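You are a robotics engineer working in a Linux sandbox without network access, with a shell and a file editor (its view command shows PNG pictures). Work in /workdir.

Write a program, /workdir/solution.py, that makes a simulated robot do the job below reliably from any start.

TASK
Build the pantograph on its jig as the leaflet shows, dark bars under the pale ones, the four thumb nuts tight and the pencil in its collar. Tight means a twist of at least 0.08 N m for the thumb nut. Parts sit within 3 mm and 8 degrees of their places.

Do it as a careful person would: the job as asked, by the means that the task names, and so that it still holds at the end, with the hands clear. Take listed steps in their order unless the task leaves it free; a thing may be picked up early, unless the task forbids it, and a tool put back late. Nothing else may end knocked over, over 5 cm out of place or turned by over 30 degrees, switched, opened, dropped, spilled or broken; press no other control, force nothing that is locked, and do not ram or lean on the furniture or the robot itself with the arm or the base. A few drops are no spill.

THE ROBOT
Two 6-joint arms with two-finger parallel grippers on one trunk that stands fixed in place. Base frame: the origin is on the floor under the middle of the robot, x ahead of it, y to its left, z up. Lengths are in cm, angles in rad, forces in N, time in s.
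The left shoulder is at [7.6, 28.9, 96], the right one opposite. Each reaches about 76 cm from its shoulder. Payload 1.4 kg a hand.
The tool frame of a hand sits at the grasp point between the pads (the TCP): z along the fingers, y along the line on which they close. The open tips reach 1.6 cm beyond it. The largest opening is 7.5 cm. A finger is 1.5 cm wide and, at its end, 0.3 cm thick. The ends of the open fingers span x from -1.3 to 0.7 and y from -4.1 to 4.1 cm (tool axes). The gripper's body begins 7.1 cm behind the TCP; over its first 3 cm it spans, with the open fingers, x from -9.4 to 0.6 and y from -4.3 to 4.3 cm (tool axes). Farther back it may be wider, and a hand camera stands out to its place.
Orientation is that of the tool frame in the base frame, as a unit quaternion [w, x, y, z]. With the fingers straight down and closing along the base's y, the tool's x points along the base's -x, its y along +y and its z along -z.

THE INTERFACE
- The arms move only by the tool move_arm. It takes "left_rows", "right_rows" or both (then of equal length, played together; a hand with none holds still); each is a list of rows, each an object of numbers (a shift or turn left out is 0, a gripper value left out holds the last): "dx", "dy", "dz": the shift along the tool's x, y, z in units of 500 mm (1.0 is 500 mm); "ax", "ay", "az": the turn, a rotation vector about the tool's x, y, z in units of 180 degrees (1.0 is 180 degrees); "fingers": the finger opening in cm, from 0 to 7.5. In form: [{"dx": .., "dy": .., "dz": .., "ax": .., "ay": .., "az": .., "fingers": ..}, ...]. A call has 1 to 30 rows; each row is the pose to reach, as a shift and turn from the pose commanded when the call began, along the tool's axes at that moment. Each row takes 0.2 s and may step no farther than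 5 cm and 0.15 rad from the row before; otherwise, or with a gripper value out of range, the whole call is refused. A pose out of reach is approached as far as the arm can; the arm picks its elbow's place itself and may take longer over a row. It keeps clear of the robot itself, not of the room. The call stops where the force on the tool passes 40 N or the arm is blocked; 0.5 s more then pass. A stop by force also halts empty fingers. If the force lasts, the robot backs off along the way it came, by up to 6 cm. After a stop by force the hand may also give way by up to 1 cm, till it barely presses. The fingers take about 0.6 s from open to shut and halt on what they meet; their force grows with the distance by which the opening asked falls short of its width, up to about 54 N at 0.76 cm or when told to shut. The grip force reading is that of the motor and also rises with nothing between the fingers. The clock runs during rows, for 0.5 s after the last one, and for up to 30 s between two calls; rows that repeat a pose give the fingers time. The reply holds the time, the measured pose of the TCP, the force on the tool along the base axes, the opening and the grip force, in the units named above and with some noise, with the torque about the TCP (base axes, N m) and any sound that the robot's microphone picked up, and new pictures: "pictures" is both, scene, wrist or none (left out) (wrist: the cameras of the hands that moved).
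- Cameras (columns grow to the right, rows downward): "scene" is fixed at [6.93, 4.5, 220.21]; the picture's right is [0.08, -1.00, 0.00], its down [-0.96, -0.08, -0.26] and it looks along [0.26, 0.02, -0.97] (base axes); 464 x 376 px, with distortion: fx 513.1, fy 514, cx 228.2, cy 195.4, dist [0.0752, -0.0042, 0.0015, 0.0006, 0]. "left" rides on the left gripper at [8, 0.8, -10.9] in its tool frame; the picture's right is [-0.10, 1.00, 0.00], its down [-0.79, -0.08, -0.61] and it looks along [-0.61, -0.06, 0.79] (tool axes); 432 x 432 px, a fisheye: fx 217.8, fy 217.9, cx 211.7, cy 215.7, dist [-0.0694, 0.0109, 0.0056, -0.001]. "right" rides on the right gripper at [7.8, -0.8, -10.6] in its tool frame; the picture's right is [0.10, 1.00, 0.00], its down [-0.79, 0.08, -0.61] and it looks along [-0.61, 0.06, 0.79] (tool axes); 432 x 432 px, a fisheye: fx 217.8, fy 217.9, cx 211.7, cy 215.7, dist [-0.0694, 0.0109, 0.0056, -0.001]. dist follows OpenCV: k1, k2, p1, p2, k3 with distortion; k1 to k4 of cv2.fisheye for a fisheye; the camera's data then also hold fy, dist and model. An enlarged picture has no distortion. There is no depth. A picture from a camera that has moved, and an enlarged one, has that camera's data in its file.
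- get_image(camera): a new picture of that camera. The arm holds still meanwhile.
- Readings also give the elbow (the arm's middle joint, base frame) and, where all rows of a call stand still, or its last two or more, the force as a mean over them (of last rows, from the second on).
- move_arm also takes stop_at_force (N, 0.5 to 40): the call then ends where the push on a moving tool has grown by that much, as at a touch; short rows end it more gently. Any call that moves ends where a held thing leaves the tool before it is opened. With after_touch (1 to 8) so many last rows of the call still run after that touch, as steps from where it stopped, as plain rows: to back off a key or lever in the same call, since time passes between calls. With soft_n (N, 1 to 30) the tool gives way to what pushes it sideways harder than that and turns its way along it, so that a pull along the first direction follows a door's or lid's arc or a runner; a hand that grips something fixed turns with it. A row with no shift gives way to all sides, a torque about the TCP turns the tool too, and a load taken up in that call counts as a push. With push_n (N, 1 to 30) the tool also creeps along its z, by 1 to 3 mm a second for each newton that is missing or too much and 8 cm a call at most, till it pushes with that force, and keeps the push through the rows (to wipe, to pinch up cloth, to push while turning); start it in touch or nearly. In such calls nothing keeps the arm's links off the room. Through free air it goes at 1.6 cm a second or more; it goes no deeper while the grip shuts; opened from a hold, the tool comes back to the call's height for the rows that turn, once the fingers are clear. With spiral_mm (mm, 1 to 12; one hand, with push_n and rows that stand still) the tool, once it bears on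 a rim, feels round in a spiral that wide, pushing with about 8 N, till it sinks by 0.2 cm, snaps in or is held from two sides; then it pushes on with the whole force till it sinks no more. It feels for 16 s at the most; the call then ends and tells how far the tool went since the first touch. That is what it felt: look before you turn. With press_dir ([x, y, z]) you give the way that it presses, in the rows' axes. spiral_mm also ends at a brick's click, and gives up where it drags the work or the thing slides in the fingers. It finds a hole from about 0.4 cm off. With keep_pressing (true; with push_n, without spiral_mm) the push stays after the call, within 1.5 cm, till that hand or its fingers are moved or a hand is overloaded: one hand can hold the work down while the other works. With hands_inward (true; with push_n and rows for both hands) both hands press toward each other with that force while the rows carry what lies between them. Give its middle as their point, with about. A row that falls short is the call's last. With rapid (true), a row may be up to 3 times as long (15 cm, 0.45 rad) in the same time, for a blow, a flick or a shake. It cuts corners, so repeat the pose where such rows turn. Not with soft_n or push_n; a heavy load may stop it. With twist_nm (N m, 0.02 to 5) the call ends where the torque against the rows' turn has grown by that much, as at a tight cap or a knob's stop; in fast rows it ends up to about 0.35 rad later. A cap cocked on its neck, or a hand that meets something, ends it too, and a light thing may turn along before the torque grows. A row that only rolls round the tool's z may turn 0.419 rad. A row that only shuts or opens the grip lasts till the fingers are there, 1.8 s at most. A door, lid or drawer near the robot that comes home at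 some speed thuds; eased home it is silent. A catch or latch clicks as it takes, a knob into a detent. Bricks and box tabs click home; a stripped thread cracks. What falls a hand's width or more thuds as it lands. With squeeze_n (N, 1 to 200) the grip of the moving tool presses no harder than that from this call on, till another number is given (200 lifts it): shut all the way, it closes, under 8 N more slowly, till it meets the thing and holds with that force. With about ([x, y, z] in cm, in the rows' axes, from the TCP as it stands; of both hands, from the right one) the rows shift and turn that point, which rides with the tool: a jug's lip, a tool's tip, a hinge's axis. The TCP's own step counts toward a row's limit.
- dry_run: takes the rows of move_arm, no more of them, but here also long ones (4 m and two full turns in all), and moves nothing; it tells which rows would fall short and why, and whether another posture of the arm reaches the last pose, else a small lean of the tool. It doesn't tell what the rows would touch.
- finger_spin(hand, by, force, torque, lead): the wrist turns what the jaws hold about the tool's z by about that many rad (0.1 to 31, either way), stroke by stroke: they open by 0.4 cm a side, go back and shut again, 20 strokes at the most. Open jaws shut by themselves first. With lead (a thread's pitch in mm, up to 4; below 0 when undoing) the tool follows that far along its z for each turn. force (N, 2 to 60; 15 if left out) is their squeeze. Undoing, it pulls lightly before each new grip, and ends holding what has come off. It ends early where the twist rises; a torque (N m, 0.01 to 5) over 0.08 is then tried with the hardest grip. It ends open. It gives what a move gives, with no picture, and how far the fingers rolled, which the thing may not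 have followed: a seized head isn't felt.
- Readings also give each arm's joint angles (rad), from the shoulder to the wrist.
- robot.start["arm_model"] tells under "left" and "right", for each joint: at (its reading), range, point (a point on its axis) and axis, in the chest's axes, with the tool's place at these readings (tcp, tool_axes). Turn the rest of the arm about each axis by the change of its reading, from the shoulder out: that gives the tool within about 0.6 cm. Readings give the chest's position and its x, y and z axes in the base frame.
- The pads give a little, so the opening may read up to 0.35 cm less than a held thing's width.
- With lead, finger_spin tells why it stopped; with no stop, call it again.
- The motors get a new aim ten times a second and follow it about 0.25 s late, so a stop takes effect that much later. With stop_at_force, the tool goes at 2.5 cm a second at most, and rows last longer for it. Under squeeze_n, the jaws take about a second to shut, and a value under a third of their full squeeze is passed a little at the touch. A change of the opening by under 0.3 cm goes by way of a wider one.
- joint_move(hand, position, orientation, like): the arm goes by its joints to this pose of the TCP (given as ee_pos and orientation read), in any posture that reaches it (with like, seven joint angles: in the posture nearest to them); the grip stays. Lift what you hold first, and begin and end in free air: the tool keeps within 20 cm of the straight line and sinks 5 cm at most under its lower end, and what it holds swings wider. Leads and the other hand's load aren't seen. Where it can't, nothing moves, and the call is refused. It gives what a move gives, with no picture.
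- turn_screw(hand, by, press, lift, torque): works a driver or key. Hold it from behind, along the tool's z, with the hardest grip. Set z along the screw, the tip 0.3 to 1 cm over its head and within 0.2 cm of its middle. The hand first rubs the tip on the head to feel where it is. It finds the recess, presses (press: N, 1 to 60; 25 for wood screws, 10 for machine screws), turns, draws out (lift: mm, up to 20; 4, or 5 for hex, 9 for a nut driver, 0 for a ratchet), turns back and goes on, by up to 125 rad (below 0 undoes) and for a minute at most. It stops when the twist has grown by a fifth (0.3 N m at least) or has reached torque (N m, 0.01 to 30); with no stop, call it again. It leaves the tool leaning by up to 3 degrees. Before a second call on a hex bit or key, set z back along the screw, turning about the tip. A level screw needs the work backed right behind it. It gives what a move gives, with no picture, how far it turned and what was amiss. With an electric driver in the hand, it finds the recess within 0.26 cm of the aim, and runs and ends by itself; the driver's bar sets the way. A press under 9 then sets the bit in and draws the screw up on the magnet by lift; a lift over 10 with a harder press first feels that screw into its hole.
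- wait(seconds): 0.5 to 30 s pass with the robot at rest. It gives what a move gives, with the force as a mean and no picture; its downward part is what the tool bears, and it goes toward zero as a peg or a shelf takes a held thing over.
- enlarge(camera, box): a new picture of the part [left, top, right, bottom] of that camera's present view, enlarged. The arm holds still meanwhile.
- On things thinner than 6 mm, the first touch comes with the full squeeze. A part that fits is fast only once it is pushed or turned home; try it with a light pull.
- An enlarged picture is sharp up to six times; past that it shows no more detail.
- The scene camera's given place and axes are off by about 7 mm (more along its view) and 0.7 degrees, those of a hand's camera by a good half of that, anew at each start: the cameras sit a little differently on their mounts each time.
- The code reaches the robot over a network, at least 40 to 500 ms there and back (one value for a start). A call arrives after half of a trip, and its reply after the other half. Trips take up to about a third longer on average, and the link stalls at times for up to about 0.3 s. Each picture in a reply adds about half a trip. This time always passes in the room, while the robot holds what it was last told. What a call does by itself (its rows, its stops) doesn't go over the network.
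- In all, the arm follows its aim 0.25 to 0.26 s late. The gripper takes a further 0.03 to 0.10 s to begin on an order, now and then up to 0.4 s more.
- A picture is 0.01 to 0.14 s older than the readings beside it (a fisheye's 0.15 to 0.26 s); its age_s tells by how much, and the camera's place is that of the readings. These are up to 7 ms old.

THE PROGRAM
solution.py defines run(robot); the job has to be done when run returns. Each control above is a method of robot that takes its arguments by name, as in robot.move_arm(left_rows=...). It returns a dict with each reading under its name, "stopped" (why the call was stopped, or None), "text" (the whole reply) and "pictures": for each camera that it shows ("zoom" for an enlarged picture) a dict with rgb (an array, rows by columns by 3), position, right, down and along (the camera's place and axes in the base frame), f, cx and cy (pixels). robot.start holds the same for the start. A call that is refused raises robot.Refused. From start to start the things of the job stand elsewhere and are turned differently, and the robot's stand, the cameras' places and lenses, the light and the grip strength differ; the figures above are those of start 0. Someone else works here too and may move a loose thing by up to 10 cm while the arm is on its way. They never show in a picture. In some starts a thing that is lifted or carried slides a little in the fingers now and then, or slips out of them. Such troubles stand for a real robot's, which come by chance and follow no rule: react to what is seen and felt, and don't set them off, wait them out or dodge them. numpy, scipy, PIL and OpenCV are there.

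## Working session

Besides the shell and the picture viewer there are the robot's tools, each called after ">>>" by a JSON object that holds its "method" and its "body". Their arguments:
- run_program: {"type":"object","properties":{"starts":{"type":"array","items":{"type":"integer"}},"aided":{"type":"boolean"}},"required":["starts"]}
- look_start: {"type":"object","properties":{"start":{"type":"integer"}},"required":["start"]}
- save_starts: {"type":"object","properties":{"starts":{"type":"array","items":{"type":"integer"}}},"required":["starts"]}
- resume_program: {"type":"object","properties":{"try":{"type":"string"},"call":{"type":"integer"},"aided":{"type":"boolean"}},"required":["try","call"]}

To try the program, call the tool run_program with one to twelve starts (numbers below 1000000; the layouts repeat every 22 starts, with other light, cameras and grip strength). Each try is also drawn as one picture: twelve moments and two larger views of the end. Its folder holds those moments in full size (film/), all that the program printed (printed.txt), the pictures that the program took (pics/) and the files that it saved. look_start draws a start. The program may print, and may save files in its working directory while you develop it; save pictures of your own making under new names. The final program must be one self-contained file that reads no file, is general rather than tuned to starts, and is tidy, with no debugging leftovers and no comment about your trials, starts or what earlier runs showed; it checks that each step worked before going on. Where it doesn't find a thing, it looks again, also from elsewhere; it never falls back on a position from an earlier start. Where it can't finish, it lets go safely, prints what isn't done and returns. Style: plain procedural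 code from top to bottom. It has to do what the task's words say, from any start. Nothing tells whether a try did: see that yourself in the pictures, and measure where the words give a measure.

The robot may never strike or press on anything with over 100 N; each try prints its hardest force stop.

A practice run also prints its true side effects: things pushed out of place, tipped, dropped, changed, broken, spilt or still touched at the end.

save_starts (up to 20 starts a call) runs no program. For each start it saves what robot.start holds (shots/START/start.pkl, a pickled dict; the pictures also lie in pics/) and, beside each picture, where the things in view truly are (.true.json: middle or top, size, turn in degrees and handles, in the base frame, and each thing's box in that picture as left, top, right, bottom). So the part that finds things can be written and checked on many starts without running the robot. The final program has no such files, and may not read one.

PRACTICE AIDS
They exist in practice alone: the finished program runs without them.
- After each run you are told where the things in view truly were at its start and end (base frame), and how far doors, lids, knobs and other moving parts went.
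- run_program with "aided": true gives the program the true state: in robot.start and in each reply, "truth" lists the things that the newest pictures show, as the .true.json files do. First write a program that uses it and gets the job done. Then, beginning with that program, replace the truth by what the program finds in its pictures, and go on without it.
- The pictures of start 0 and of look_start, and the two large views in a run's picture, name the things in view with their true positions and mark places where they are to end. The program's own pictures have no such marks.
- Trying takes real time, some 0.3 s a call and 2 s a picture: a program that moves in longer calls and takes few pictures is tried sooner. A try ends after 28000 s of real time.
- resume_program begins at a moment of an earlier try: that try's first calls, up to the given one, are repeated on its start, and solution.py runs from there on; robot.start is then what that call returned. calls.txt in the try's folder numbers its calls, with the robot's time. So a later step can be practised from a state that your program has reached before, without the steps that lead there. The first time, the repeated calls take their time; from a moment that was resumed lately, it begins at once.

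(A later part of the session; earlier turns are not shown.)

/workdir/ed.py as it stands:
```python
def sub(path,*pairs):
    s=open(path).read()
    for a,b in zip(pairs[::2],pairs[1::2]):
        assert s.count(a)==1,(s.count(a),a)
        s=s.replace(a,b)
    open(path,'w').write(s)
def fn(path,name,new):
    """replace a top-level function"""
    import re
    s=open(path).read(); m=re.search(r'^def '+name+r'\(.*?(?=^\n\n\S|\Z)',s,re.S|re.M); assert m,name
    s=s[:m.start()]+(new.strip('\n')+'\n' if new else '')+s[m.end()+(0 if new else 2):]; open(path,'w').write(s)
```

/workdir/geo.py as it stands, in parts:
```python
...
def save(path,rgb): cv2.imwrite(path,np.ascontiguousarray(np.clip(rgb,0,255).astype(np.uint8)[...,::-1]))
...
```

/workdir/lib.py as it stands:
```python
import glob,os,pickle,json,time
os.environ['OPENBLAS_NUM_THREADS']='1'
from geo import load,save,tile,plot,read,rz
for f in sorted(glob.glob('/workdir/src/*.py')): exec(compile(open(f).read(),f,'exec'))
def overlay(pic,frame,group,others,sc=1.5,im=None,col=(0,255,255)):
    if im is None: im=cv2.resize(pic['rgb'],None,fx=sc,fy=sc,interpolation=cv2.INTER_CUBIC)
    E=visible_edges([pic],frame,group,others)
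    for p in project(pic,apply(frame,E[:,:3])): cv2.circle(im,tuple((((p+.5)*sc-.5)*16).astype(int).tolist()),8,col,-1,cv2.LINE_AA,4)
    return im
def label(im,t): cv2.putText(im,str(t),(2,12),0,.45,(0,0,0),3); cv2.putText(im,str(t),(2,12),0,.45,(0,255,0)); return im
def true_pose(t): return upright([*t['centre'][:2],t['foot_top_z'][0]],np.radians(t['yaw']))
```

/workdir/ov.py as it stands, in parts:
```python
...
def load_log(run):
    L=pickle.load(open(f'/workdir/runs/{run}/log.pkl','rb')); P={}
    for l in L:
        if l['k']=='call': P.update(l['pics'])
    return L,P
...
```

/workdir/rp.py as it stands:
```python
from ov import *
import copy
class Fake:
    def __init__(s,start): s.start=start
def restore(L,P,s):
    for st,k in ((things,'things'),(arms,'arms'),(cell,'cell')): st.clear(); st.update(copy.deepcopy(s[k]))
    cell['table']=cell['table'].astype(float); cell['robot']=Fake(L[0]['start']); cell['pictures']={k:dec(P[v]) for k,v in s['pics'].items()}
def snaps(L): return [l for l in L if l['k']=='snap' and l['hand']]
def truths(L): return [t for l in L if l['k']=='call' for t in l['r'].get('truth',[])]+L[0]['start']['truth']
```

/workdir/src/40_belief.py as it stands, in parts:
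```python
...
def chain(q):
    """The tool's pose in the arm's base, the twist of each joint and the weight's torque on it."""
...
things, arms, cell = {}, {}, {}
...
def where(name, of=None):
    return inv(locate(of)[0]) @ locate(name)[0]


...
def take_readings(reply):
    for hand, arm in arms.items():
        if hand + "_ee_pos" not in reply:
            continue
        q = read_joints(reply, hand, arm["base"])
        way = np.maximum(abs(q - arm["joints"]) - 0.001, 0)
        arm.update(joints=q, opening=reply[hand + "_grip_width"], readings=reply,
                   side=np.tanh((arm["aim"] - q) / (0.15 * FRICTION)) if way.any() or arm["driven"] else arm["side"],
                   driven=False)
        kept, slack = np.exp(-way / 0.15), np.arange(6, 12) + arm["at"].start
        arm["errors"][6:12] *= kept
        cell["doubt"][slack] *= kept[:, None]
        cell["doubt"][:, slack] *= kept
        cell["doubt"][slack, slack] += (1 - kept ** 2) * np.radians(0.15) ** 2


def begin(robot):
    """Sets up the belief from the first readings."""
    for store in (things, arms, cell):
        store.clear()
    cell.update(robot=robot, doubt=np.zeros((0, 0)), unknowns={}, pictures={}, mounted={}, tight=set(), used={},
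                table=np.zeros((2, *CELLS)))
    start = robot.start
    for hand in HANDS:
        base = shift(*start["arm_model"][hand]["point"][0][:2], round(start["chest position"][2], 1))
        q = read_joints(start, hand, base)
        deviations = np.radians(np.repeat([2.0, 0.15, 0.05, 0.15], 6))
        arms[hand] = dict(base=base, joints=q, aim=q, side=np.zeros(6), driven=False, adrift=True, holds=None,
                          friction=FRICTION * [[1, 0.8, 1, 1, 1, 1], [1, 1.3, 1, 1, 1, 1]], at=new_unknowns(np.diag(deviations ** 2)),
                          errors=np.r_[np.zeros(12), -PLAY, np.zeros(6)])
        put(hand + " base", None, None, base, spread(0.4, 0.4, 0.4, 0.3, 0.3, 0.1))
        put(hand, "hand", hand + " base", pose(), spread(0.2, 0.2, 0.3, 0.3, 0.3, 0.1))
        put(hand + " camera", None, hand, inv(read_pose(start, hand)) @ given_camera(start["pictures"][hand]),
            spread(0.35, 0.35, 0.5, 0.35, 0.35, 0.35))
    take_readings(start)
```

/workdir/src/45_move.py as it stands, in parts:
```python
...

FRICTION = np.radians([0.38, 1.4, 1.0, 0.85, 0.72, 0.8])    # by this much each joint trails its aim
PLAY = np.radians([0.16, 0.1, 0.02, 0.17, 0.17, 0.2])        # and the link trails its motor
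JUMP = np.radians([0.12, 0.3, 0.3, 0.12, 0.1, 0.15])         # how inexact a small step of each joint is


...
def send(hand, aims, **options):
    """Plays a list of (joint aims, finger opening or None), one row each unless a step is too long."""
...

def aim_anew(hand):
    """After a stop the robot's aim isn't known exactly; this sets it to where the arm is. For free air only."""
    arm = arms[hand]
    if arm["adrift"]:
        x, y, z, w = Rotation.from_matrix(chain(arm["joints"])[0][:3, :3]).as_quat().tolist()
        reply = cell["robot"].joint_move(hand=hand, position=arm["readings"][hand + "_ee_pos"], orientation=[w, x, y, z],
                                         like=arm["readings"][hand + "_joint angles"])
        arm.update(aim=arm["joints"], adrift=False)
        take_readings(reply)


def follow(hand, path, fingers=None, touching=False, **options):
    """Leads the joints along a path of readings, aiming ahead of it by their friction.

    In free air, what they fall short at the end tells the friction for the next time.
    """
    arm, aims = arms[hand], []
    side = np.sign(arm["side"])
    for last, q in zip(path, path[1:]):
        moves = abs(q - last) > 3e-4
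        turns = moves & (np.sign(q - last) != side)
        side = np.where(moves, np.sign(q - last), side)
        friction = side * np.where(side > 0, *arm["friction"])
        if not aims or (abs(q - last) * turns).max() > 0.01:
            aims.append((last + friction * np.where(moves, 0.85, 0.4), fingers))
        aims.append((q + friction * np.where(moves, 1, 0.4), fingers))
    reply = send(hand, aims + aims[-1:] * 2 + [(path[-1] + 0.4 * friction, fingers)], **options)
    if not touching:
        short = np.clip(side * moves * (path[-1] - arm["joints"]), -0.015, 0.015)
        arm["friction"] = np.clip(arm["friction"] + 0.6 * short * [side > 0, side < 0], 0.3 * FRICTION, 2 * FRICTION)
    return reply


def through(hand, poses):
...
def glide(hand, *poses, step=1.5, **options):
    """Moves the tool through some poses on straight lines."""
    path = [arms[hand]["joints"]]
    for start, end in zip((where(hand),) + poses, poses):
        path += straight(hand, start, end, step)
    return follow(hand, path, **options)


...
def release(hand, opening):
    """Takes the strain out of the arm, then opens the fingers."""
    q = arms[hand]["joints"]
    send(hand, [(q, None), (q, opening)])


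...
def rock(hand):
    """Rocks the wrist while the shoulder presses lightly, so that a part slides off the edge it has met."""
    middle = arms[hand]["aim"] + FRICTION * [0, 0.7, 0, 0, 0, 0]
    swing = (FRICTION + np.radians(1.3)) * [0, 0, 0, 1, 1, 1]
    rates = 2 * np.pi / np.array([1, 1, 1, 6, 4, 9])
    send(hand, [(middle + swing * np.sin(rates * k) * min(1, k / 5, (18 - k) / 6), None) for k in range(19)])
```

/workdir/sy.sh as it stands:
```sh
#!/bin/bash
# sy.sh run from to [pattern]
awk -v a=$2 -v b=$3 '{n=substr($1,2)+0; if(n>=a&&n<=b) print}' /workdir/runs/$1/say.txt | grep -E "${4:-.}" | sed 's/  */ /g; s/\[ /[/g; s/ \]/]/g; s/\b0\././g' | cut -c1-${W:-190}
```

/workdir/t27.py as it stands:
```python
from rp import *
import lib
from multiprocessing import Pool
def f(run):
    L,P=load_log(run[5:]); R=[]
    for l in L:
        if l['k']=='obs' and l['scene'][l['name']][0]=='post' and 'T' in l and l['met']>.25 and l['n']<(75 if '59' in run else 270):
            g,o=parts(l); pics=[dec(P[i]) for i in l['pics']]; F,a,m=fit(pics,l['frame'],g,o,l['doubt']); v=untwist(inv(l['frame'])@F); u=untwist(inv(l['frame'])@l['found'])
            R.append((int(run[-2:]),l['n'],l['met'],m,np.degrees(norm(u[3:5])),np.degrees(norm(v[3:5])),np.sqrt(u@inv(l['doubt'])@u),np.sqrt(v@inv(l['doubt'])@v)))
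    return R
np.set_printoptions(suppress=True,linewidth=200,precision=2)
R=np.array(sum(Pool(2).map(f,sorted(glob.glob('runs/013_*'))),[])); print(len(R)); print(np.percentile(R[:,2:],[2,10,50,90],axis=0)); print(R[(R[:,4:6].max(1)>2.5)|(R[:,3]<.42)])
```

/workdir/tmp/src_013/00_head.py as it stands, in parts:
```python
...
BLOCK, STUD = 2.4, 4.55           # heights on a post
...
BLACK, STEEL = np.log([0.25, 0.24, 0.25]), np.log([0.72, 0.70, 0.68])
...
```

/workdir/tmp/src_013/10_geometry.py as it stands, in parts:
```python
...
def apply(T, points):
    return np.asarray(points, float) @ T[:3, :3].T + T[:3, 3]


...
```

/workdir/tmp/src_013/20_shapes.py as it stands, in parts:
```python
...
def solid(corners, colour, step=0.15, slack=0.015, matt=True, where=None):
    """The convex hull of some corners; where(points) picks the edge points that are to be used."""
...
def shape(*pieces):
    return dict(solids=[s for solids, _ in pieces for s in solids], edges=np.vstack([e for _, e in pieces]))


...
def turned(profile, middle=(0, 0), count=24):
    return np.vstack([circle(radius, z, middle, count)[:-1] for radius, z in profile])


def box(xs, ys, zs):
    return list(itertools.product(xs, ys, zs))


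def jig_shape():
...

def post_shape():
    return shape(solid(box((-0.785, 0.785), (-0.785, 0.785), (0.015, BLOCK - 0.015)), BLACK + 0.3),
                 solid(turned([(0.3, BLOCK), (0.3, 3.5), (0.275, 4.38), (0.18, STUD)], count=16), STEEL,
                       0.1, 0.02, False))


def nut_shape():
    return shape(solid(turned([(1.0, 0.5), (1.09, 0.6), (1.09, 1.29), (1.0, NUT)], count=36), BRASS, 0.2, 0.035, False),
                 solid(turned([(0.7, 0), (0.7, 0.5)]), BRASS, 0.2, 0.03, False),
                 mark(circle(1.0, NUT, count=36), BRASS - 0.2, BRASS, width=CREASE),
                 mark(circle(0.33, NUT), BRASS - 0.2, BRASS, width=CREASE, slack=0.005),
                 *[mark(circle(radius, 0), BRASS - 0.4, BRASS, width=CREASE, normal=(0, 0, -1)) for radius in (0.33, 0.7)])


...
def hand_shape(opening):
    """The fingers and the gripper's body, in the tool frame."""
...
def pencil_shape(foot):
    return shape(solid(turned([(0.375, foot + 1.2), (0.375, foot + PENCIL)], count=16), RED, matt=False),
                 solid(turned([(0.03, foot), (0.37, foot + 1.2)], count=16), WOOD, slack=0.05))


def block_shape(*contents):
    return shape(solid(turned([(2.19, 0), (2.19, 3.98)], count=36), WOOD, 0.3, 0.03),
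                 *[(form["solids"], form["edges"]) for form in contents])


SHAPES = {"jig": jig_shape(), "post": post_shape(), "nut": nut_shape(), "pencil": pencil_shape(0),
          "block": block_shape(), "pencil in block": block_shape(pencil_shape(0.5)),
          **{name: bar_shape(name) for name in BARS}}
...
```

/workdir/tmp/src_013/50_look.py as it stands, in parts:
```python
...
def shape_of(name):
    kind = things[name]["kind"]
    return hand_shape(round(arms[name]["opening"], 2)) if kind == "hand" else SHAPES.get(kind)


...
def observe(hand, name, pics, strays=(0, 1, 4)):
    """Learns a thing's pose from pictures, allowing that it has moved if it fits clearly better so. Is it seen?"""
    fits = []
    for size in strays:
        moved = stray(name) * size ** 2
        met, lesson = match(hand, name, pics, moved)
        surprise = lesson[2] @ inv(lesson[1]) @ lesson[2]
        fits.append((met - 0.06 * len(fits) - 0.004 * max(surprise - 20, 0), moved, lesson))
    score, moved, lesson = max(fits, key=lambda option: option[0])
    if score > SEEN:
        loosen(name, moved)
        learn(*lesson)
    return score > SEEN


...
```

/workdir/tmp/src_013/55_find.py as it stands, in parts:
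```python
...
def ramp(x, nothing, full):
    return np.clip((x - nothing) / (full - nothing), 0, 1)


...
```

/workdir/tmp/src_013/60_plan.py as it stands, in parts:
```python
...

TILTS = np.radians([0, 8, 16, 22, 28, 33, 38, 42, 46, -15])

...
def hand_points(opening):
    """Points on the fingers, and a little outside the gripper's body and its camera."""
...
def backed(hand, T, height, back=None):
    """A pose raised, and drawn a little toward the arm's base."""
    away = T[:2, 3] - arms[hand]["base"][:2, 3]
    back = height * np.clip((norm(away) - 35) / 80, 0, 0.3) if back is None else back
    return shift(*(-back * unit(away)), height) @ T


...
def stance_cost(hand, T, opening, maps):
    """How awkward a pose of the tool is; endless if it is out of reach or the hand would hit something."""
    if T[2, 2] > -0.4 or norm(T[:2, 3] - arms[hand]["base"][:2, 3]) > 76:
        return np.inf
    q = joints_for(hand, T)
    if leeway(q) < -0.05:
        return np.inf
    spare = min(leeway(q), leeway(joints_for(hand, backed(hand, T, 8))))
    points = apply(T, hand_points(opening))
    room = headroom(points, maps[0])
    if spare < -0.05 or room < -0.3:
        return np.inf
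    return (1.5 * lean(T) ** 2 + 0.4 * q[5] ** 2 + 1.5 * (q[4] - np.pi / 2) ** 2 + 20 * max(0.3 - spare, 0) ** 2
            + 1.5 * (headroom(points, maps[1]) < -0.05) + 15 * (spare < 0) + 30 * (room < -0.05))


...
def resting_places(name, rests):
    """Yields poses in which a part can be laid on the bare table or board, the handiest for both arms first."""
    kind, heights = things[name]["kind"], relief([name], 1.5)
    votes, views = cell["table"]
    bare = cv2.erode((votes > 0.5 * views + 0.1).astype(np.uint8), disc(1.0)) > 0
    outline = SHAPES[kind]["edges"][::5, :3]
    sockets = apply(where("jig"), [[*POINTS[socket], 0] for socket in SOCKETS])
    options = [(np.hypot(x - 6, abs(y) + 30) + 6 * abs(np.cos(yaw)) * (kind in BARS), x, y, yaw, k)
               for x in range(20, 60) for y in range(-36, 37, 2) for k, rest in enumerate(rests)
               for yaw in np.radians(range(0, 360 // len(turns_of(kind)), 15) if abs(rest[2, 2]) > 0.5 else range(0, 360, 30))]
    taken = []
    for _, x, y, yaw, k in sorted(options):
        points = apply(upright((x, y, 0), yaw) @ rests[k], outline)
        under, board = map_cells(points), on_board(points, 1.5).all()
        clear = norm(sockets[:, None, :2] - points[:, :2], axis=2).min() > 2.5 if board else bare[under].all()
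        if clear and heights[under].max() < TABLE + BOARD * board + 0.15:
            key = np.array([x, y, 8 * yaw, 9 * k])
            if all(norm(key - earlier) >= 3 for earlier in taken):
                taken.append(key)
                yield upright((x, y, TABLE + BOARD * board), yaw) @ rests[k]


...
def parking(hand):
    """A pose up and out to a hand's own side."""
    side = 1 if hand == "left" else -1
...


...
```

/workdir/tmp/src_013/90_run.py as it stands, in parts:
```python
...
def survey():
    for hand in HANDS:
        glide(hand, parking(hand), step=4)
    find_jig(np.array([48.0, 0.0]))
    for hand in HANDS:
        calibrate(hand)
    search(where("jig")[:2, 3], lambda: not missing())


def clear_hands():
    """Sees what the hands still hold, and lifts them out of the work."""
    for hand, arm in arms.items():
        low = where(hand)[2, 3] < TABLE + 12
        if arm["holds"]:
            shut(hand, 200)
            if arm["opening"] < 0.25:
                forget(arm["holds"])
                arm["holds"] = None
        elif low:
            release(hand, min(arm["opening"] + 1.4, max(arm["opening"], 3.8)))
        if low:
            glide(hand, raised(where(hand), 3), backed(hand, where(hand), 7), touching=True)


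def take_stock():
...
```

>>> {"method": "run_program", "body": {"starts": [0,46,49], "aided": true}}

```text
start 0: the program ran to its end; ended at 142 s after 62 calls; force stops 0; side effects: none; picture: runs/015_start0/film.png
truly, at the start (base frame, cm): pantograph jig middle [45.7, -3.0, 76.5], turned -90.0 degrees; pivot post middle [61.1, -36.0, 76.3], turned 0.0 degrees; pivot post middle [27.4, -21.7, 76.3], turned -33.0 degrees; pivot post middle [61.8, -16.8, 76.3], turned 169.0 degrees; pivot post middle [42.0, -26.7, 76.3], turned -129.0 degrees; long dark bar middle [39.1, 29.3, 75.7], turned 10.0 degrees; short dark bar middle [37.5, 39.2, 75.7], turned 10.0 degrees; short pale bar middle [40.0, 24.4, 75.7], turned 10.0 degrees; long pale bar middle [38.3, 34.3, 76.4], turned 10.0 degrees; red pencil stub middle [59.7, -26.3, 78.7], turned 117.0 degrees; thumb nut middle [30.1, -8.2, 74.7], turned 99.0 degrees; thumb nut middle [33.5, -25.4, 74.7], turned -172.0 degrees; thumb nut middle [48.8, -29.0, 74.7], turned -79.0 degrees; thumb nut middle [30.0, -2.9, 74.7], turned -134.0 degrees; bar rest middle [38.7, 31.8, 74.7], turned -80.0 degrees
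truly, at the end (base frame, cm): pantograph jig middle [45.7, -3.0, 76.5], turned -90.0 degrees; pivot post middle [61.1, -36.0, 76.3], turned 0.0 degrees; pivot post middle [27.4, -21.7, 76.3], turned -33.0 degrees; pivot post middle [61.8, -16.8, 76.3], turned 169.0 degrees; pivot post middle [42.0, -26.7, 76.3], turned -129.0 degrees; long dark bar middle [39.1, 29.3, 75.7], turned 10.0 degrees; short dark bar middle [37.5, 39.2, 75.7], turned 10.0 degrees; short pale bar middle [40.0, 24.4, 75.7], turned 10.0 degrees; long pale bar middle [38.3, 34.3, 76.4], turned 10.0 degrees; red pencil stub middle [59.7, -26.3, 78.7], turned 117.0 degrees; thumb nut middle [30.1, -8.2, 74.7], turned 99.0 degrees; thumb nut middle [33.5, -25.4, 74.7], turned -172.0 degrees; thumb nut middle [48.8, -29.0, 74.7], turned -79.0 degrees; thumb nut middle [30.0, -2.9, 74.7], turned -134.0 degrees; bar rest middle [38.7, 31.8, 74.7], turned -80.0 degrees; address label middle [49.2, 54.5, 81.5], turned -90.0 degrees

start 46: the program ran to its end; ended at 144 s after 62 calls; force stops 0; side effects: none; picture: runs/015_start46/film.png
truly, at the start (base frame, cm): pantograph jig middle [55.7, -23.0, 76.5], turned -90.0 degrees; pivot post middle [39.0, -19.9, 76.3], turned -111.0 degrees; pivot post middle [39.5, -57.1, 76.3], turned -34.0 degrees; pivot post middle [70.2, -41.2, 76.3], turned 113.0 degrees; pivot post middle [50.0, -46.5, 76.3], turned 15.0 degrees; long dark bar middle [51.8, 10.9, 75.7], turned 33.0 degrees; short dark bar middle [46.4, 19.3, 75.7], turned 33.0 degrees; short pale bar middle [54.5, 6.7, 75.7], turned 33.0 degrees; long pale bar middle [49.1, 15.1, 76.4], turned 33.0 degrees; red pencil stub middle [73.3, -48.2, 78.7], turned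 112.0 degrees; thumb nut middle [55.3, -47.6, 74.7], turned -5.0 degrees; thumb nut middle [45.7, -52.1, 74.7], turned 23.0 degrees; thumb nut middle [39.8, -24.2, 74.7], turned -42.0 degrees; thumb nut middle [64.7, -47.5, 74.7], turned -154.0 degrees; bar rest middle [50.5, 13.0, 74.7], turned -57.0 degrees
truly, at the end (base frame, cm): pantograph jig middle [55.7, -23.0, 76.5], turned -90.0 degrees; pivot post middle [39.0, -19.9, 76.3], turned -111.0 degrees; pivot post middle [39.5, -57.1, 76.3], turned -34.0 degrees; pivot post middle [70.2, -41.2, 76.3], turned 113.0 degrees; pivot post middle [50.0, -46.5, 76.3], turned 15.0 degrees; long dark bar middle [51.8, 10.9, 75.7], turned 33.0 degrees; short dark bar middle [46.4, 19.3, 75.7], turned 33.0 degrees; short pale bar middle [54.5, 6.7, 75.7], turned 33.0 degrees; long pale bar middle [49.1, 15.1, 76.4], turned 33.0 degrees; red pencil stub middle [73.3, -48.2, 78.7], turned 112.0 degrees; thumb nut middle [55.3, -47.6, 74.7], turned -5.0 degrees; thumb nut middle [45.7, -52.1, 74.7], turned 23.0 degrees; thumb nut middle [39.8, -24.2, 74.7], turned -42.0 degrees; thumb nut middle [64.7, -47.5, 74.7], turned -154.0 degrees; address label middle [59.2, 34.5, 81.5], turned -90.0 degrees; brown carton right bottom flap middle [44.2, 64.0, 74.4], turned to -0.0 degrees (shut 90.0, open 0.0)
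truly, parts that move: brown carton right bottom flap turns from 90 (shut) to 0 (open) degrees: -0 at the start, -0 to -0 on the way, -0 at the end; brown carton right wall turns from 90 (shut) to 0 (open) degrees: 2 at the start, 2 to 2 on the way, 2 at the end

start 49: the program ran to its end; ended at 129 s after 62 calls; force stops 0; side effects: none; picture: runs/015_start49/film.png
truly, at the start (base frame, cm): pantograph jig middle [45.7, 27.0, 76.5], turned -90.0 degrees; pivot post middle [28.5, 38.1, 76.3], turned -25.0 degrees; pivot post middle [29.0, 21.8, 76.3], turned -148.0 degrees; pivot post middle [64.8, -2.8, 76.3], turned 133.0 degrees; pivot post middle [56.0, -4.3, 76.3], turned 167.0 degrees; long dark bar middle [42.7, 55.7, 75.7], turned -12.0 degrees; short dark bar middle [44.8, 65.5, 75.7], turned -12.0 degrees; short pale bar middle [41.6, 50.8, 75.7], turned -12.0 degrees; long pale bar middle [43.7, 60.6, 76.4], turned -12.0 degrees; red pencil stub middle [64.9, 8.4, 78.7], turned 94.0 degrees; thumb nut middle [41.7, 4.6, 74.7], turned -57.0 degrees; thumb nut middle [46.9, 2.8, 74.7], turned 34.0 degrees; thumb nut middle [37.2, -1.3, 74.7], turned 20.0 degrees; thumb nut middle [51.4, -2.0, 74.7], turned 109.0 degrees; bar rest middle [43.2, 58.1, 74.7], turned -102.0 degrees
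truly, at the end (base frame, cm): pantograph jig middle [45.7, 27.0, 76.5], turned -90.0 degrees; pivot post middle [28.5, 38.1, 76.3], turned -25.0 degrees; pivot post middle [29.0, 21.8, 76.3], turned -148.0 degrees; pivot post middle [64.8, -2.8, 76.3], turned 133.0 degrees; pivot post middle [56.0, -4.3, 76.3], turned 167.0 degrees; long dark bar middle [42.7, 55.7, 75.7], turned -12.0 degrees; short dark bar middle [44.8, 65.5, 75.7], turned -12.0 degrees; short pale bar middle [41.6, 50.8, 75.7], turned -12.0 degrees; long pale bar middle [43.7, 60.6, 76.4], turned -12.0 degrees; red pencil stub middle [64.9, 8.4, 78.7], turned 94.0 degrees; thumb nut middle [41.7, 4.6, 74.7], turned -57.0 degrees; thumb nut middle [46.9, 2.8, 74.7], turned 34.0 degrees; thumb nut middle [37.2, -1.3, 74.7], turned 20.0 degrees; thumb nut middle [51.4, -2.0, 74.7], turned 109.0 degrees; bar rest middle [43.2, 58.1, 74.7], turned -102.0 degrees
```

```bash
cd /workdir && cat > t29.py <<'E'
from rp import *
np.set_printoptions(suppress=True,linewidth=200,precision=2)
for run in sorted(glob.glob('runs/%s_*'%sys.argv[1])):
    L,P=load_log(run[5:]); S=[l for l in L if l['k']=='send' and l['nudge']]
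    for k in range(0,len(S),6):
        lag=np.degrees([l['aims'][-2][0]-l['q'] for l in S[k:k+6]]); side=np.array([np.sign(l['aims'][-2][0]-l['aims'][-1][0]) for l in S[k:k+6]])
        up=(lag*(side>0)).sum(0)/(side>0).sum(0); dn=(lag*(side<0)).sum(0)/(side<0).sum(0)
        print(run[-2:],S[k]['hand'][0],chain(S[k]['q'])[2][1:4],'mid',(up+dn)/2,'f',(up-dn)/2)
E
python3 t29.py 015 2>&1 | grep -v -i warn; grep -hE 'NOTE|STOP|Trace' runs/015*/say.txt | head -3
```

```text
t0 r [7.74 4.79 0.16] mid [ 0.12 -0.23 -0.14  0.03 -0.02 -0.02] f [0.26 1.2  0.84 1.01 0.78 0.97]
t0 r [11.51  5.87  0.7 ] mid [-0.02 -0.41 -0.11  0.03 -0.09  0.02] f [0.25 1.54 0.6  1.09 0.84 0.93]
t0 r [12.9   5.98  0.83] mid [-0.04 -0.07 -0.53  0.08  0.1  -0.09] f [0.12 2.   1.11 1.19 0.87 0.87]
t0 r [13.01  6.06  0.93] mid [ 0.08 -0.52  0.03 -0.21 -0.    0.02] f [0.06 1.7  0.71 0.99 0.75 0.92]
t0 l [7.35 4.73 0.09] mid [-0.06 -0.1  -0.15 -0.13  0.01 -0.04] f [0.34 1.01 0.71 0.8  0.68 1.06]
t0 l [11.55  5.73  0.58] mid [ 0.06  0.06 -0.34 -0.04 -0.04  0.04] f [0.28 1.55 0.93 1.   0.83 0.99]
t0 l [12.89  6.04  0.9 ] mid [-0.    0.01 -0.72  0.43  0.2   0.07] f [0.19 1.71 0.96 1.18 0.84 0.95]
t0 l [13.09  6.04  0.9 ] mid [-0.07 -0.36  0.09 -0.11  0.03 -0.03] f [0.28 1.54 0.74 1.08 0.76 0.94]
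46 r [7.55 4.61 0.09] mid [ 0.   -0.01 -0.2   0.13 -0.    0.03] f [0.38 1.01 0.79 0.93 1.04 0.91]
46 r [11.55  5.86  0.69] mid [ 0.   -0.43  0.02 -0.06 -0.02  0.1 ] f [0.26 1.51 1.21 1.21 1.09 0.86]
46 r [12.79  5.93  0.77] mid [ 0.   -0.26 -0.34 -0.03  0.18  0.  ] f [0.24 1.81 0.68 0.68 1.02 0.86]
46 r [13.02  6.06  0.93] mid [ 0.02 -0.52  0.27 -0.13  0.    0.04] f [0.2  1.72 0.35 0.65 0.97 0.91]
46 l [7.4  4.8  0.17] mid [ 0.05 -0.12 -0.15  0.01  0.02  0.06] f [0.4  1.23 0.86 0.9  0.91 0.79]
46 l [11.65  5.82  0.65] mid [ 0.02 -0.37 -0.02 -0.03 -0.11 -0.03] f [0.19 1.74 0.9  0.97 0.9  0.75]
46 l [12.74  5.96  0.8 ] mid [-0.02  0.02 -0.75  0.35  0.13  0.  ] f [0.13 1.78 0.31 0.98 0.83 0.74]
46 l [12.99  6.    0.88] mid [-0.03 -0.73  0.24 -0.15  0.01  0.04] f [0.18 1.63 0.3  0.64 0.87 0.75]
49 r [7.7  4.79 0.18] mid [ 0.04 -0.31 -0.09  0.09  0.01  0.01] f [0.4  1.26 0.81 0.67 0.84 0.96]
49 r [11.48  5.87  0.7 ] mid [-0.08 -0.25 -0.24 -0.08 -0.11  0.02] f [0.21 1.35 0.74 0.93 0.91 0.86]
49 r [12.81  6.01  0.85] mid [ 0.08 -0.04 -0.69  0.28  0.17  0.05] f [0.22 1.33 0.66 0.38 0.8  0.94]
49 r [12.96  6.07  0.95] mid [ 0.07 -0.54 -0.07 -0.13 -0.   -0.  ] f [0.29 1.38 0.75 0.76 0.91 0.97]
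49 l [7.31 4.72 0.1 ] mid [ 0.09  0.1  -0.48  0.04  0.03  0.04] f [0.4  0.97 0.84 0.78 0.9  0.9 ]
49 l [11.44  5.8   0.63] mid [-0.01 -0.4  -0.22  0.2  -0.06  0.03] f [0.37 1.73 0.74 0.9  0.96 0.75]
49 l [12.99  6.02  0.89] mid [-0.07 -0.82  0.89 -0.51 -0.03 -0.06] f [0.26 1.73 0.25 0.84 0.77 0.8 ]
49 l [12.98  6.03  0.95] mid [ 0.07  0.31 -1.64  0.73  0.05  0.06] f [0.23 1.7  0.15 0.35 0.88 0.82]
```

```bash
cd /workdir && ls runs/013_start51/film | head -20; python3 - <<'E'
from rp import *
from PIL import Image
P=hand_points(3.0); cam=P[:,0]>1.7
for run in sorted(glob.glob('runs/01[123]_*')):
    L,_=load_log(run[5:]); m=[9e9,9e9]; z=0
    for l in L:
        if l['k']=='send':
            p=apply(l['T'],P); ok=(p[:,2]<94)&(abs(p[:,1])<45)
            if (ok&cam).any() and p[ok&cam,0].min()<m[0]: m[0]=p[ok&cam,0].min(); z=p[ok&cam][p[ok&cam,0].argmin()].round(0)
            if (ok&~cam).any(): m[1]=min(m[1],p[ok&~cam,0].min())
    print(run[5:],np.round(m,1),z,end=' | ')
E
```

```text
00_0s.png
01_50s.png
02_114s.png
03_187s.png
04_289s.png
05_454s.png
06_700s.png
07_872s.png
08_1076s.png
09_1328s.png
10_1729s.png
11_2070s.png
011_start0 [17.7 21.1] [ 18. -32.  90.] | 011_start15 [25.9 22.3] [26. 11. 88.] | 011_start5 [18.  23.3] [18. 41. 93.] | 011_start7 [12.4 20. ] [ 12. -27.  90.] | 012_start22 [9.00e+09 2.26e+01] 0 | 012_start23 [9.00e+09 2.22e+01] 0 | 012_start24 [9.00e+09 2.26e+01] 0 | 012_start27 [9.00e+09 2.26e+01] 0 | 012_start29 [9.00e+09 2.22e+01] 0 | 012_start31 [9.00e+09 3.19e+01] 0 | 012_start33 [9.00e+09 2.26e+01] 0 | 012_start35 [9.00e+09 2.27e+01] 0 | 012_start37 [9.00e+09 2.26e+01] 0 | 012_start39 [9.00e+09 3.26e+01] 0 | 012_start40 [9.00e+09 2.26e+01] 0 | 012_start41 [9.00e+09 2.24e+01] 0 | 013_start44 [17.4 16. ] [ 17. -28.  88.] | 013_start46 [22.4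 22.6] [ 22. -10.  79.] | 013_start49 [14.1 19.8] [ 14. -13.  80.] | 013_start51 [11.5  5.7] [ 12. -27.  90.] | 013_start55 [19.6 13.6] [ 20. -32.  90.] | 013_start59 [22.8 21.1] [23.  9. 77.] | 013_start62 [21.3 22.6] [ 21. -15.  83.] | 013_start63 [22.  22.5] [ 22. -26.  91.] | 
```

View /workdir/runs/015_start49/film.png

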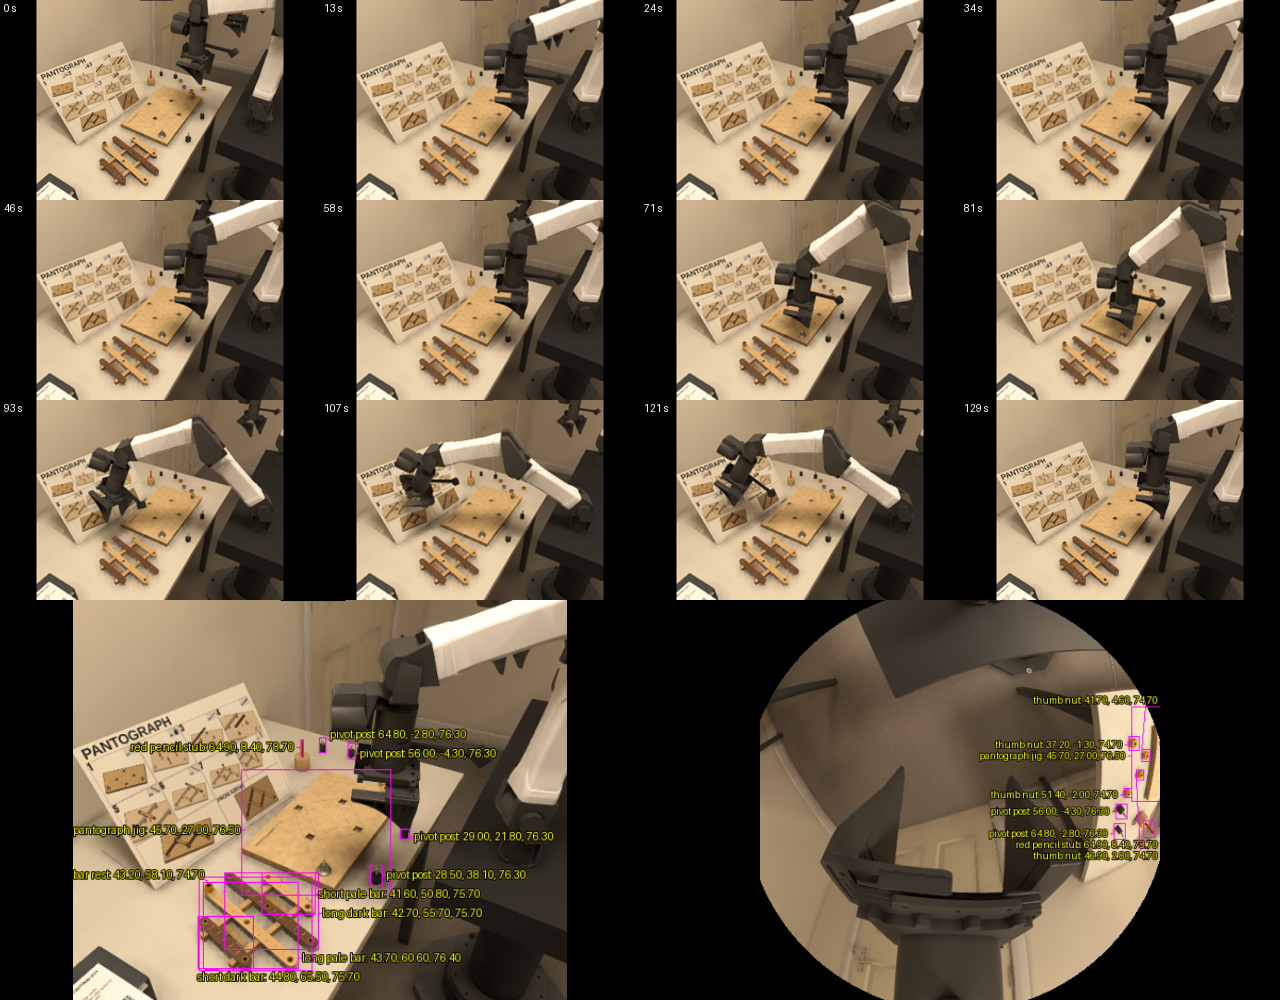

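```bash
cd /workdir && for s in 44 46 49 51 55 59 62 63; do W=125 ./sy.sh 013_start$s 0 480 'STRAY' | grep -v ' jig ' | head -9 | sed "s/^/$s /; s/ at .*//"; done; python3 t27.py
```

```text
44 [301 444s] obs l long pale bar STRAY2 met [.65 .65 .79] d [.02 .09 -.02] [-.4 -.1 .2] chi .2
46 [194 380s] obs r post 0 STRAY1 met [.69 .86 .86] d [-.18 .02 -.12] [1. -7.3 -1.4] chi 3.6
55 [477 702s] obs l long pale bar STRAY2 met [.67 .67 .8] d [-.02 -.02 .07] [.3 -. .] chi .4
59 [73 136s] obs l post 0 STRAY2 met [.59 .59 .72] d [.48 -.02 -.25] [-.7 -16.9 -.2] chi 1.5
59 [369 601s] obs l post 3 STRAY2 met [.54 .55 .68] d [.83 -.04 -.18] [-.9 -23.1 -.1] chi 2.1
59 [381 624s] obs l post 3 STRAY1 met [.59 .75 .74] d [-.13 .01 .2] [-.1 -3.6 -.1] chi 2.2
62 [348 520s] obs l long pale bar STRAY2 met [.67 .68 .84] d [-.06 -.02 -.12] [.7 -.2 .1] chi .9
63 [331 586s] obs r short pale bar STRAY1 met [.3 .69 .69] d [-.06 . .06] [. 7.4 .] chi 2.5
268
[[0.35 0.31 0.04 0.07 0.28 0.44]
 [0.46 0.42 0.09 0.11 0.6  0.73]
 [0.7  0.64 0.25 0.38 1.23 1.5 ]
 [0.81 0.75 0.58 0.87 2.29 2.34]]
[[ 44.   108.     0.35   0.31   0.3    0.35   1.2    1.28]
 [ 44.   140.     0.41   0.38   0.69   0.62   2.07   1.62]
 [ 46.   115.     0.47   0.41   0.13   0.26   1.45   1.48]
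 [ 46.   124.     0.37   0.32   0.49   0.46   1.26   1.23]
 [ 46.   160.     0.46   0.39   0.3    0.07   0.78   0.51]
 [ 46.   165.     0.35   0.3    0.48   0.43   1.23   1.16]
 [ 46.   194.     0.86   0.72   7.39   0.64   3.64   1.33]
 [ 46.   222.     0.42   0.42   0.27   0.92   0.56   1.18]
 [ 46.   227.     0.39   0.39   0.72   0.58   1.96   1.34]
 [ 49.    38.     0.65   0.27   0.2    0.12   3.19   1.54]
 [ 49.   167.     0.4    0.34   0.53   0.17   1.04   1.94]
 [ 49.   257.     0.42   0.39   0.32   0.26   1.04   1.33]
 [ 51.   103.     0.33   0.33   0.51   0.42   0.99   0.93]
 [ 51.   154.     0.64   0.5   18.6   18.46   2.88   3.2 ]
 [ 55.    71.     0.47   0.4    0.33   0.38   0.67   0.72]
 [ 55.    76.     0.36   0.31   0.29   0.31   1.21   1.17]
 [ 55.   117.     0.34   0.31   0.33   0.78   1.47   1.68]
 [ 55.   192.     0.58   0.57   9.35   8.84   1.01   1.31]
 [ 55.   258.     0.47   0.4    0.1    0.14   0.27   0.43]
 [ 55.   263.     0.35   0.3    0.21   0.14   1.12   1.14]
 [ 59.    73.     0.72   0.76  16.91  17.78   1.54   1.62]
 [ 62.   141.     0.4    0.34   0.08   1.01   0.41   1.14]
 [ 62.   146.     0.27   0.27   0.11   0.58   1.1    1.79]
 [ 62.   177.     0.35   0.4    0.79   0.39   1.15   1.14]
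 [ 62.   210.     0.38   0.36   0.25   0.38   0.98   1.22]
 [ 62.   211.     0.48   0.35   0.1    0.1    0.21   0.21]
 [ 63.    90.     0.44   0.36   0.3    0.87   0.65   1.04]
 [ 63.    95.     0.33   0.27   0.58   0.21   1.38   1.05]
 [ 63.   123.     0.38   0.4    0.32   0.86   1.06   1.66]
 [ 63.   147.     0.42   0.37   0.33   0.36   0.52   0.66]
 [ 63.   152.     0.33   0.29   0.46   0.51   1.16   1.22]
 [ 63.   184.     0.49   0.42   0.58   0.6    1.21   1.16]]
```

```bash
cd /workdir && for c in "BLACK + 0.15" "BLACK + 0.0"; do sed -i -E "s/(BLOCK - 0.015\)\), )BLACK \+ [0-9.]+/\1$c/" src/20_shapes.py; ./mk.sh; python3 t27.py | awk 'NR<=5 || /194\.|  38\.| 73\./'; done; head -5 ov.py
```

```text
268
[[0.35 0.32 0.04 0.07 0.28 0.34]
 [0.46 0.43 0.09 0.11 0.6  0.75]
 [0.7  0.63 0.25 0.37 1.23 1.5 ]
 [0.81 0.75 0.58 0.87 2.29 2.41]]
 [ 46.   194.     0.86   0.85   7.39   7.63   3.64   3.65]
 [ 49.    38.     0.65   0.24   0.2    0.08   3.19   1.32]
 [ 59.    73.     0.72   0.74  16.91  17.77   1.54   1.61]
268
[[0.35 0.32 0.04 0.06 0.28 0.38]
 [0.46 0.42 0.09 0.11 0.6  0.77]
 [0.7  0.61 0.25 0.36 1.23 1.51]
 [0.81 0.73 0.58 0.86 2.29 2.43]]
 [ 46.   194.     0.86   0.84   7.39   7.63   3.64   3.64]
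 [ 59.    73.     0.72   0.73  16.91  17.77   1.54   1.63]
# python3 ov.py run cols scale n1 n2 ... (n or n:name ; prefix r = raw)
from lib import *
import sys
def load_log(run):
    L=pickle.load(open(f'/workdir/runs/{run}/log.pkl','rb')); P={}
```

```bash
cd /workdir && python3 ov.py 013_start59 3 1.0 r73 73 r70 && cp tmp/a.png tmp/b.png && python3 ov.py 013_start46 3 1.0 r194 194 r190 && python3 -c "
from PIL import Image
a,b=Image.open('tmp/b.png'),Image.open('tmp/a.png'); c=Image.new('RGB',(max(a.width,b.width),a.height+b.height)); c.paste(a,(0,0)); c.paste(b,(0,a.height)); c.save('tmp/a.png')"; W=125 ./sy.sh 013_start59 60 80 'obs'
```

```text
[60 120s] obs l post 0 met [.74 .75 .74] d [.13 -.25 .05] [.4 -. .2] chi 2.5 at [42.47 -17.61 74.01]
[64 125s] obs l post 0 met [.72 .72 .72] d [-.13 .01 .1] [.2 -.3 .1] chi 1.4 at [42.55 -17.38 75.4]
[67 131s] obs l jig met [.64 .64 .64] d [. -.16 -.42] [-.4 .2 .] chi 2.3 at [55.81 7.91 74.]
[68 131s] obs l post 0 met [.66 .66 .66] d [.08 -. .02] [-.1 -.5 .1] chi .7 at [63.37 8.21 79.61]
[72 136s] obs l jig met [.56 .56 .56] d [-.09 .02 -.08] [-. .1 .1] chi 2.6 at [55.79 7.92 74.]
[73 136s] obs l post 0 STRAY2 met [.59 .59 .72] d [.48 -.02 -.25] [-.7 -16.9 -.2] chi 1.5 at [63.72 7.99 76.32]
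[79 146s] obs l jig met [.37 .37 .37] d [.15 .15 -.01] [.1 -.2 .2] chi 2.0 at [55.76 7.97 74.]
```

View /workdir/tmp/a.png

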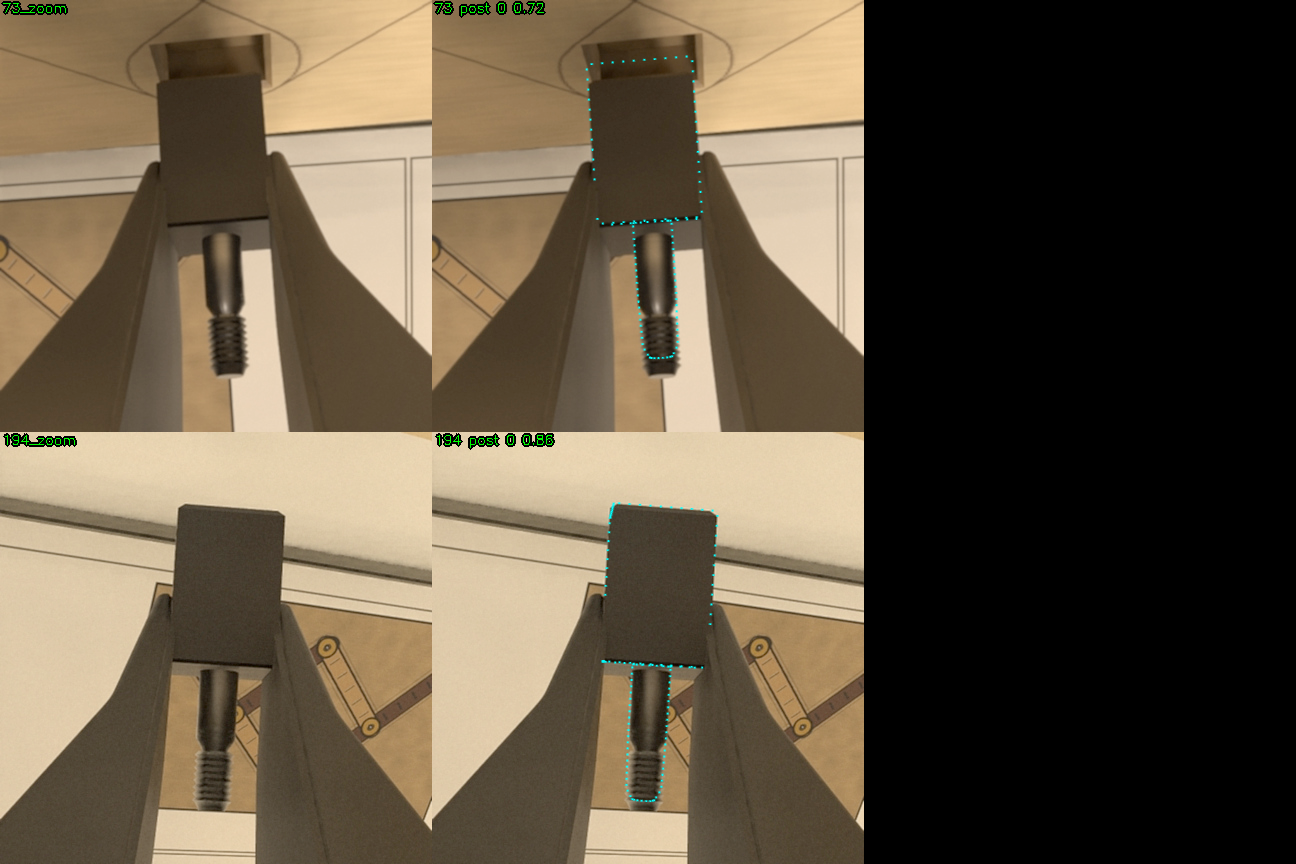

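```bash
cd /workdir && python3 - <<'E'
from ed import *
fn('src/20_shapes.py','post_shape','''
def post_shape(sheen=0.0):
    """From as low as a hand's camera sees what the hand holds, the block's top has a sheen."""
    return shape(solid(box((-0.785, 0.785), (-0.785, 0.785), (0.015, BLOCK - 0.015)), BLACK + sheen, matt=sheen > 0),
                 solid(turned([(0.3, BLOCK), (0.3, 3.5), (0.275, 4.38), (0.18, STUD)], count=16), STEEL,
                       0.1, 0.02, False))
''')
sub('src/20_shapes.py','''SHAPES = {"jig": jig_shape(), "post": post_shape(), "nut": nut_shape(), "pencil": pencil_shape(0),
          "block": block_shape(), "pencil in block": block_shape(pencil_shape(0.5)),''',
'''SHAPES = {"jig": jig_shape(), "post": post_shape(), "held post": post_shape(0.3), "nut": nut_shape(),
          "pencil": pencil_shape(0), "block": block_shape(), "pencil in block": block_shape(pencil_shape(0.5)),''')
sub('src/50_look.py','''    return hand_shape(round(arms[name]["opening"], 2)) if kind == "hand" else SHAPES.get(kind)
''','''    if kind == "hand":
        return hand_shape(round(arms[name]["opening"], 2))
    return SHAPES.get("held post" if kind == "post" and things[name]["carrier"] in arms else kind)
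''','met - 0.06 * len(fits)','met - 0.09 * len(fits)')
sub('src/45_move.py','''FRICTION = np.radians([0.38, 1.4, 1.0, 0.85, 0.72, 0.8])    # by this much each joint trails its aim
PLAY = np.radians([0.16, 0.1, 0.02, 0.17, 0.17, 0.2])        # and the link trails its motor
JUMP = np.radians([0.12, 0.3, 0.3, 0.12, 0.1, 0.15])         # how inexact a small step of each joint is
''','''FRICTION = np.radians([0.36, 1.2, 0.9, 0.85, 0.78, 0.85])    # by this much each joint trails its aim,
STRETCHED = np.radians([-0.12, 0.55, -0.2, 0, 0, 0])         # by this much more with the arm stretched out,
SAG = np.radians([0, 0.25, 0.2, 0, 0, 0])                    # and by this much the weight pulls it on
PLAY = np.radians([0.16, 0.1, 0.02, 0.17, 0.17, 0.2])        # how far a link trails its motor
JUMP = np.radians([0.12, 0.3, 0.3, 0.12, 0.1, 0.15])         # how inexact a small step of each joint is
''')
fn('src/45_move.py','follow','''
def follow(hand, path, fingers=None, touching=False, **options):
    """Leads the joints along a path of readings, aiming ahead of it by their friction.

    In free air, what they fall short at the end tells the friction for the next time.
    """
    arm, aims = arms[hand], []
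    side = np.sign(arm["side"])
    for last, q in zip(path, path[1:]):
        moves = abs(q - last) > 3e-4
        turns = moves & (np.sign(q - last) != side)
        side = np.where(moves, np.sign(q - last), side)
        friction = side * np.where(side > 0, *arm["friction"]) * (FRICTION + STRETCHED * ramp(chain(q)[2][1], 7.5, 13))
        if not aims or (abs(q - last) * turns).max() > 0.01:
            aims.append((last - SAG + friction * np.where(moves, 0.85, 0.3), fingers))
        aims.append((q - SAG + friction * np.where(moves, 1, 0.3), fingers))
    reply = send(hand, aims + aims[-1:] * 2 + [(path[-1] - SAG + 0.3 * friction, fingers)], **options)
    if not touching and not arm["adrift"]:
        short = np.clip(side * moves * (path[-1] - arm["joints"]) / FRICTION, -0.7, 0.7)
        arm["friction"] = np.clip(arm["friction"] + 0.45 * short * [side > 0, side < 0], 0.35, 1.7)
    return reply
''')
sub('src/45_move.py','''    q = arms[hand]["joints"]
    send(hand, [(q, None), (q, opening)])''','''    q = arms[hand]["joints"] - SAG
    send(hand, [(q, None), (q, opening)])''','FRICTION * [0, 0.7, 0, 0, 0, 0]','FRICTION * [0, 0.95, 0, 0, 0, 0]')
sub('src/40_belief.py','''np.tanh((arm["aim"] - q) / (0.15 * FRICTION))''','''np.tanh((arm["aim"] + SAG - q) / (0.12 * FRICTION))''',
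'''friction=FRICTION * [[1, 0.8, 1, 1, 1, 1], [1, 1.3, 1, 1, 1, 1]], at=''','''friction=np.ones((2, 6)), at=''')
sub('src/60_plan.py','''    if spare < -0.05 or room < -0.3:
''','''    on_robot = (points[:, 0] + 0.4 * np.maximum(hand_points(opening)[:, 0], 0) < PLATE[0]) & (abs(points[:, 1]) < PLATE[1])
    if spare < -0.05 or room < -0.3 or (on_robot & (points[:, 2] < arms[hand]["base"][2, 3])).any():
''','''TILTS = np.radians''','''PLATE = (18.0, 48.0)    # how far ahead and aside the gripper must keep from the plate that the arms stand on
TILTS = np.radians''','for x in range(20, 60)','for x in range(24, 60)','np.hypot(x - 6, abs(y) + 30)','np.hypot(max(x, 30) - 6, abs(y) + 30) + 0.1 * abs(x - 30)')
sub('src/90_run.py','''        glide(hand, parking(hand), step=4)
''','''        aim_anew(hand)
        glide(hand, parking(hand), step=4)
''','''backed(hand, where(hand), 7), touching=True)
''','''backed(hand, where(hand), 7), touching=True)
        aim_anew(hand)
''')
E
sed -n '/^def insert/,/^def confirm/p' src/70_work.py | grep -n 'look_at(hand, name)'; ls t*.py | tr '\n' ' '; grep -l plan_move t*.py
```

```text
27:                look_at(hand, name)
36:    expect(look_at(hand, name), name + " has moved in the fingers")
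47:        look_at(hand, name)
t1.py t10.py t11.py t12.py t13.py t13b.py t13c.py t14.py t15.py t16.py t17.py t18.py t19.py t2.py t20.py t21.py t22.py t23.py t24.py t25.py t26.py t27.py t28.py t29.py t3.py t4.py t5.py t6.py t7.py t8.py t9.py t8.py
```

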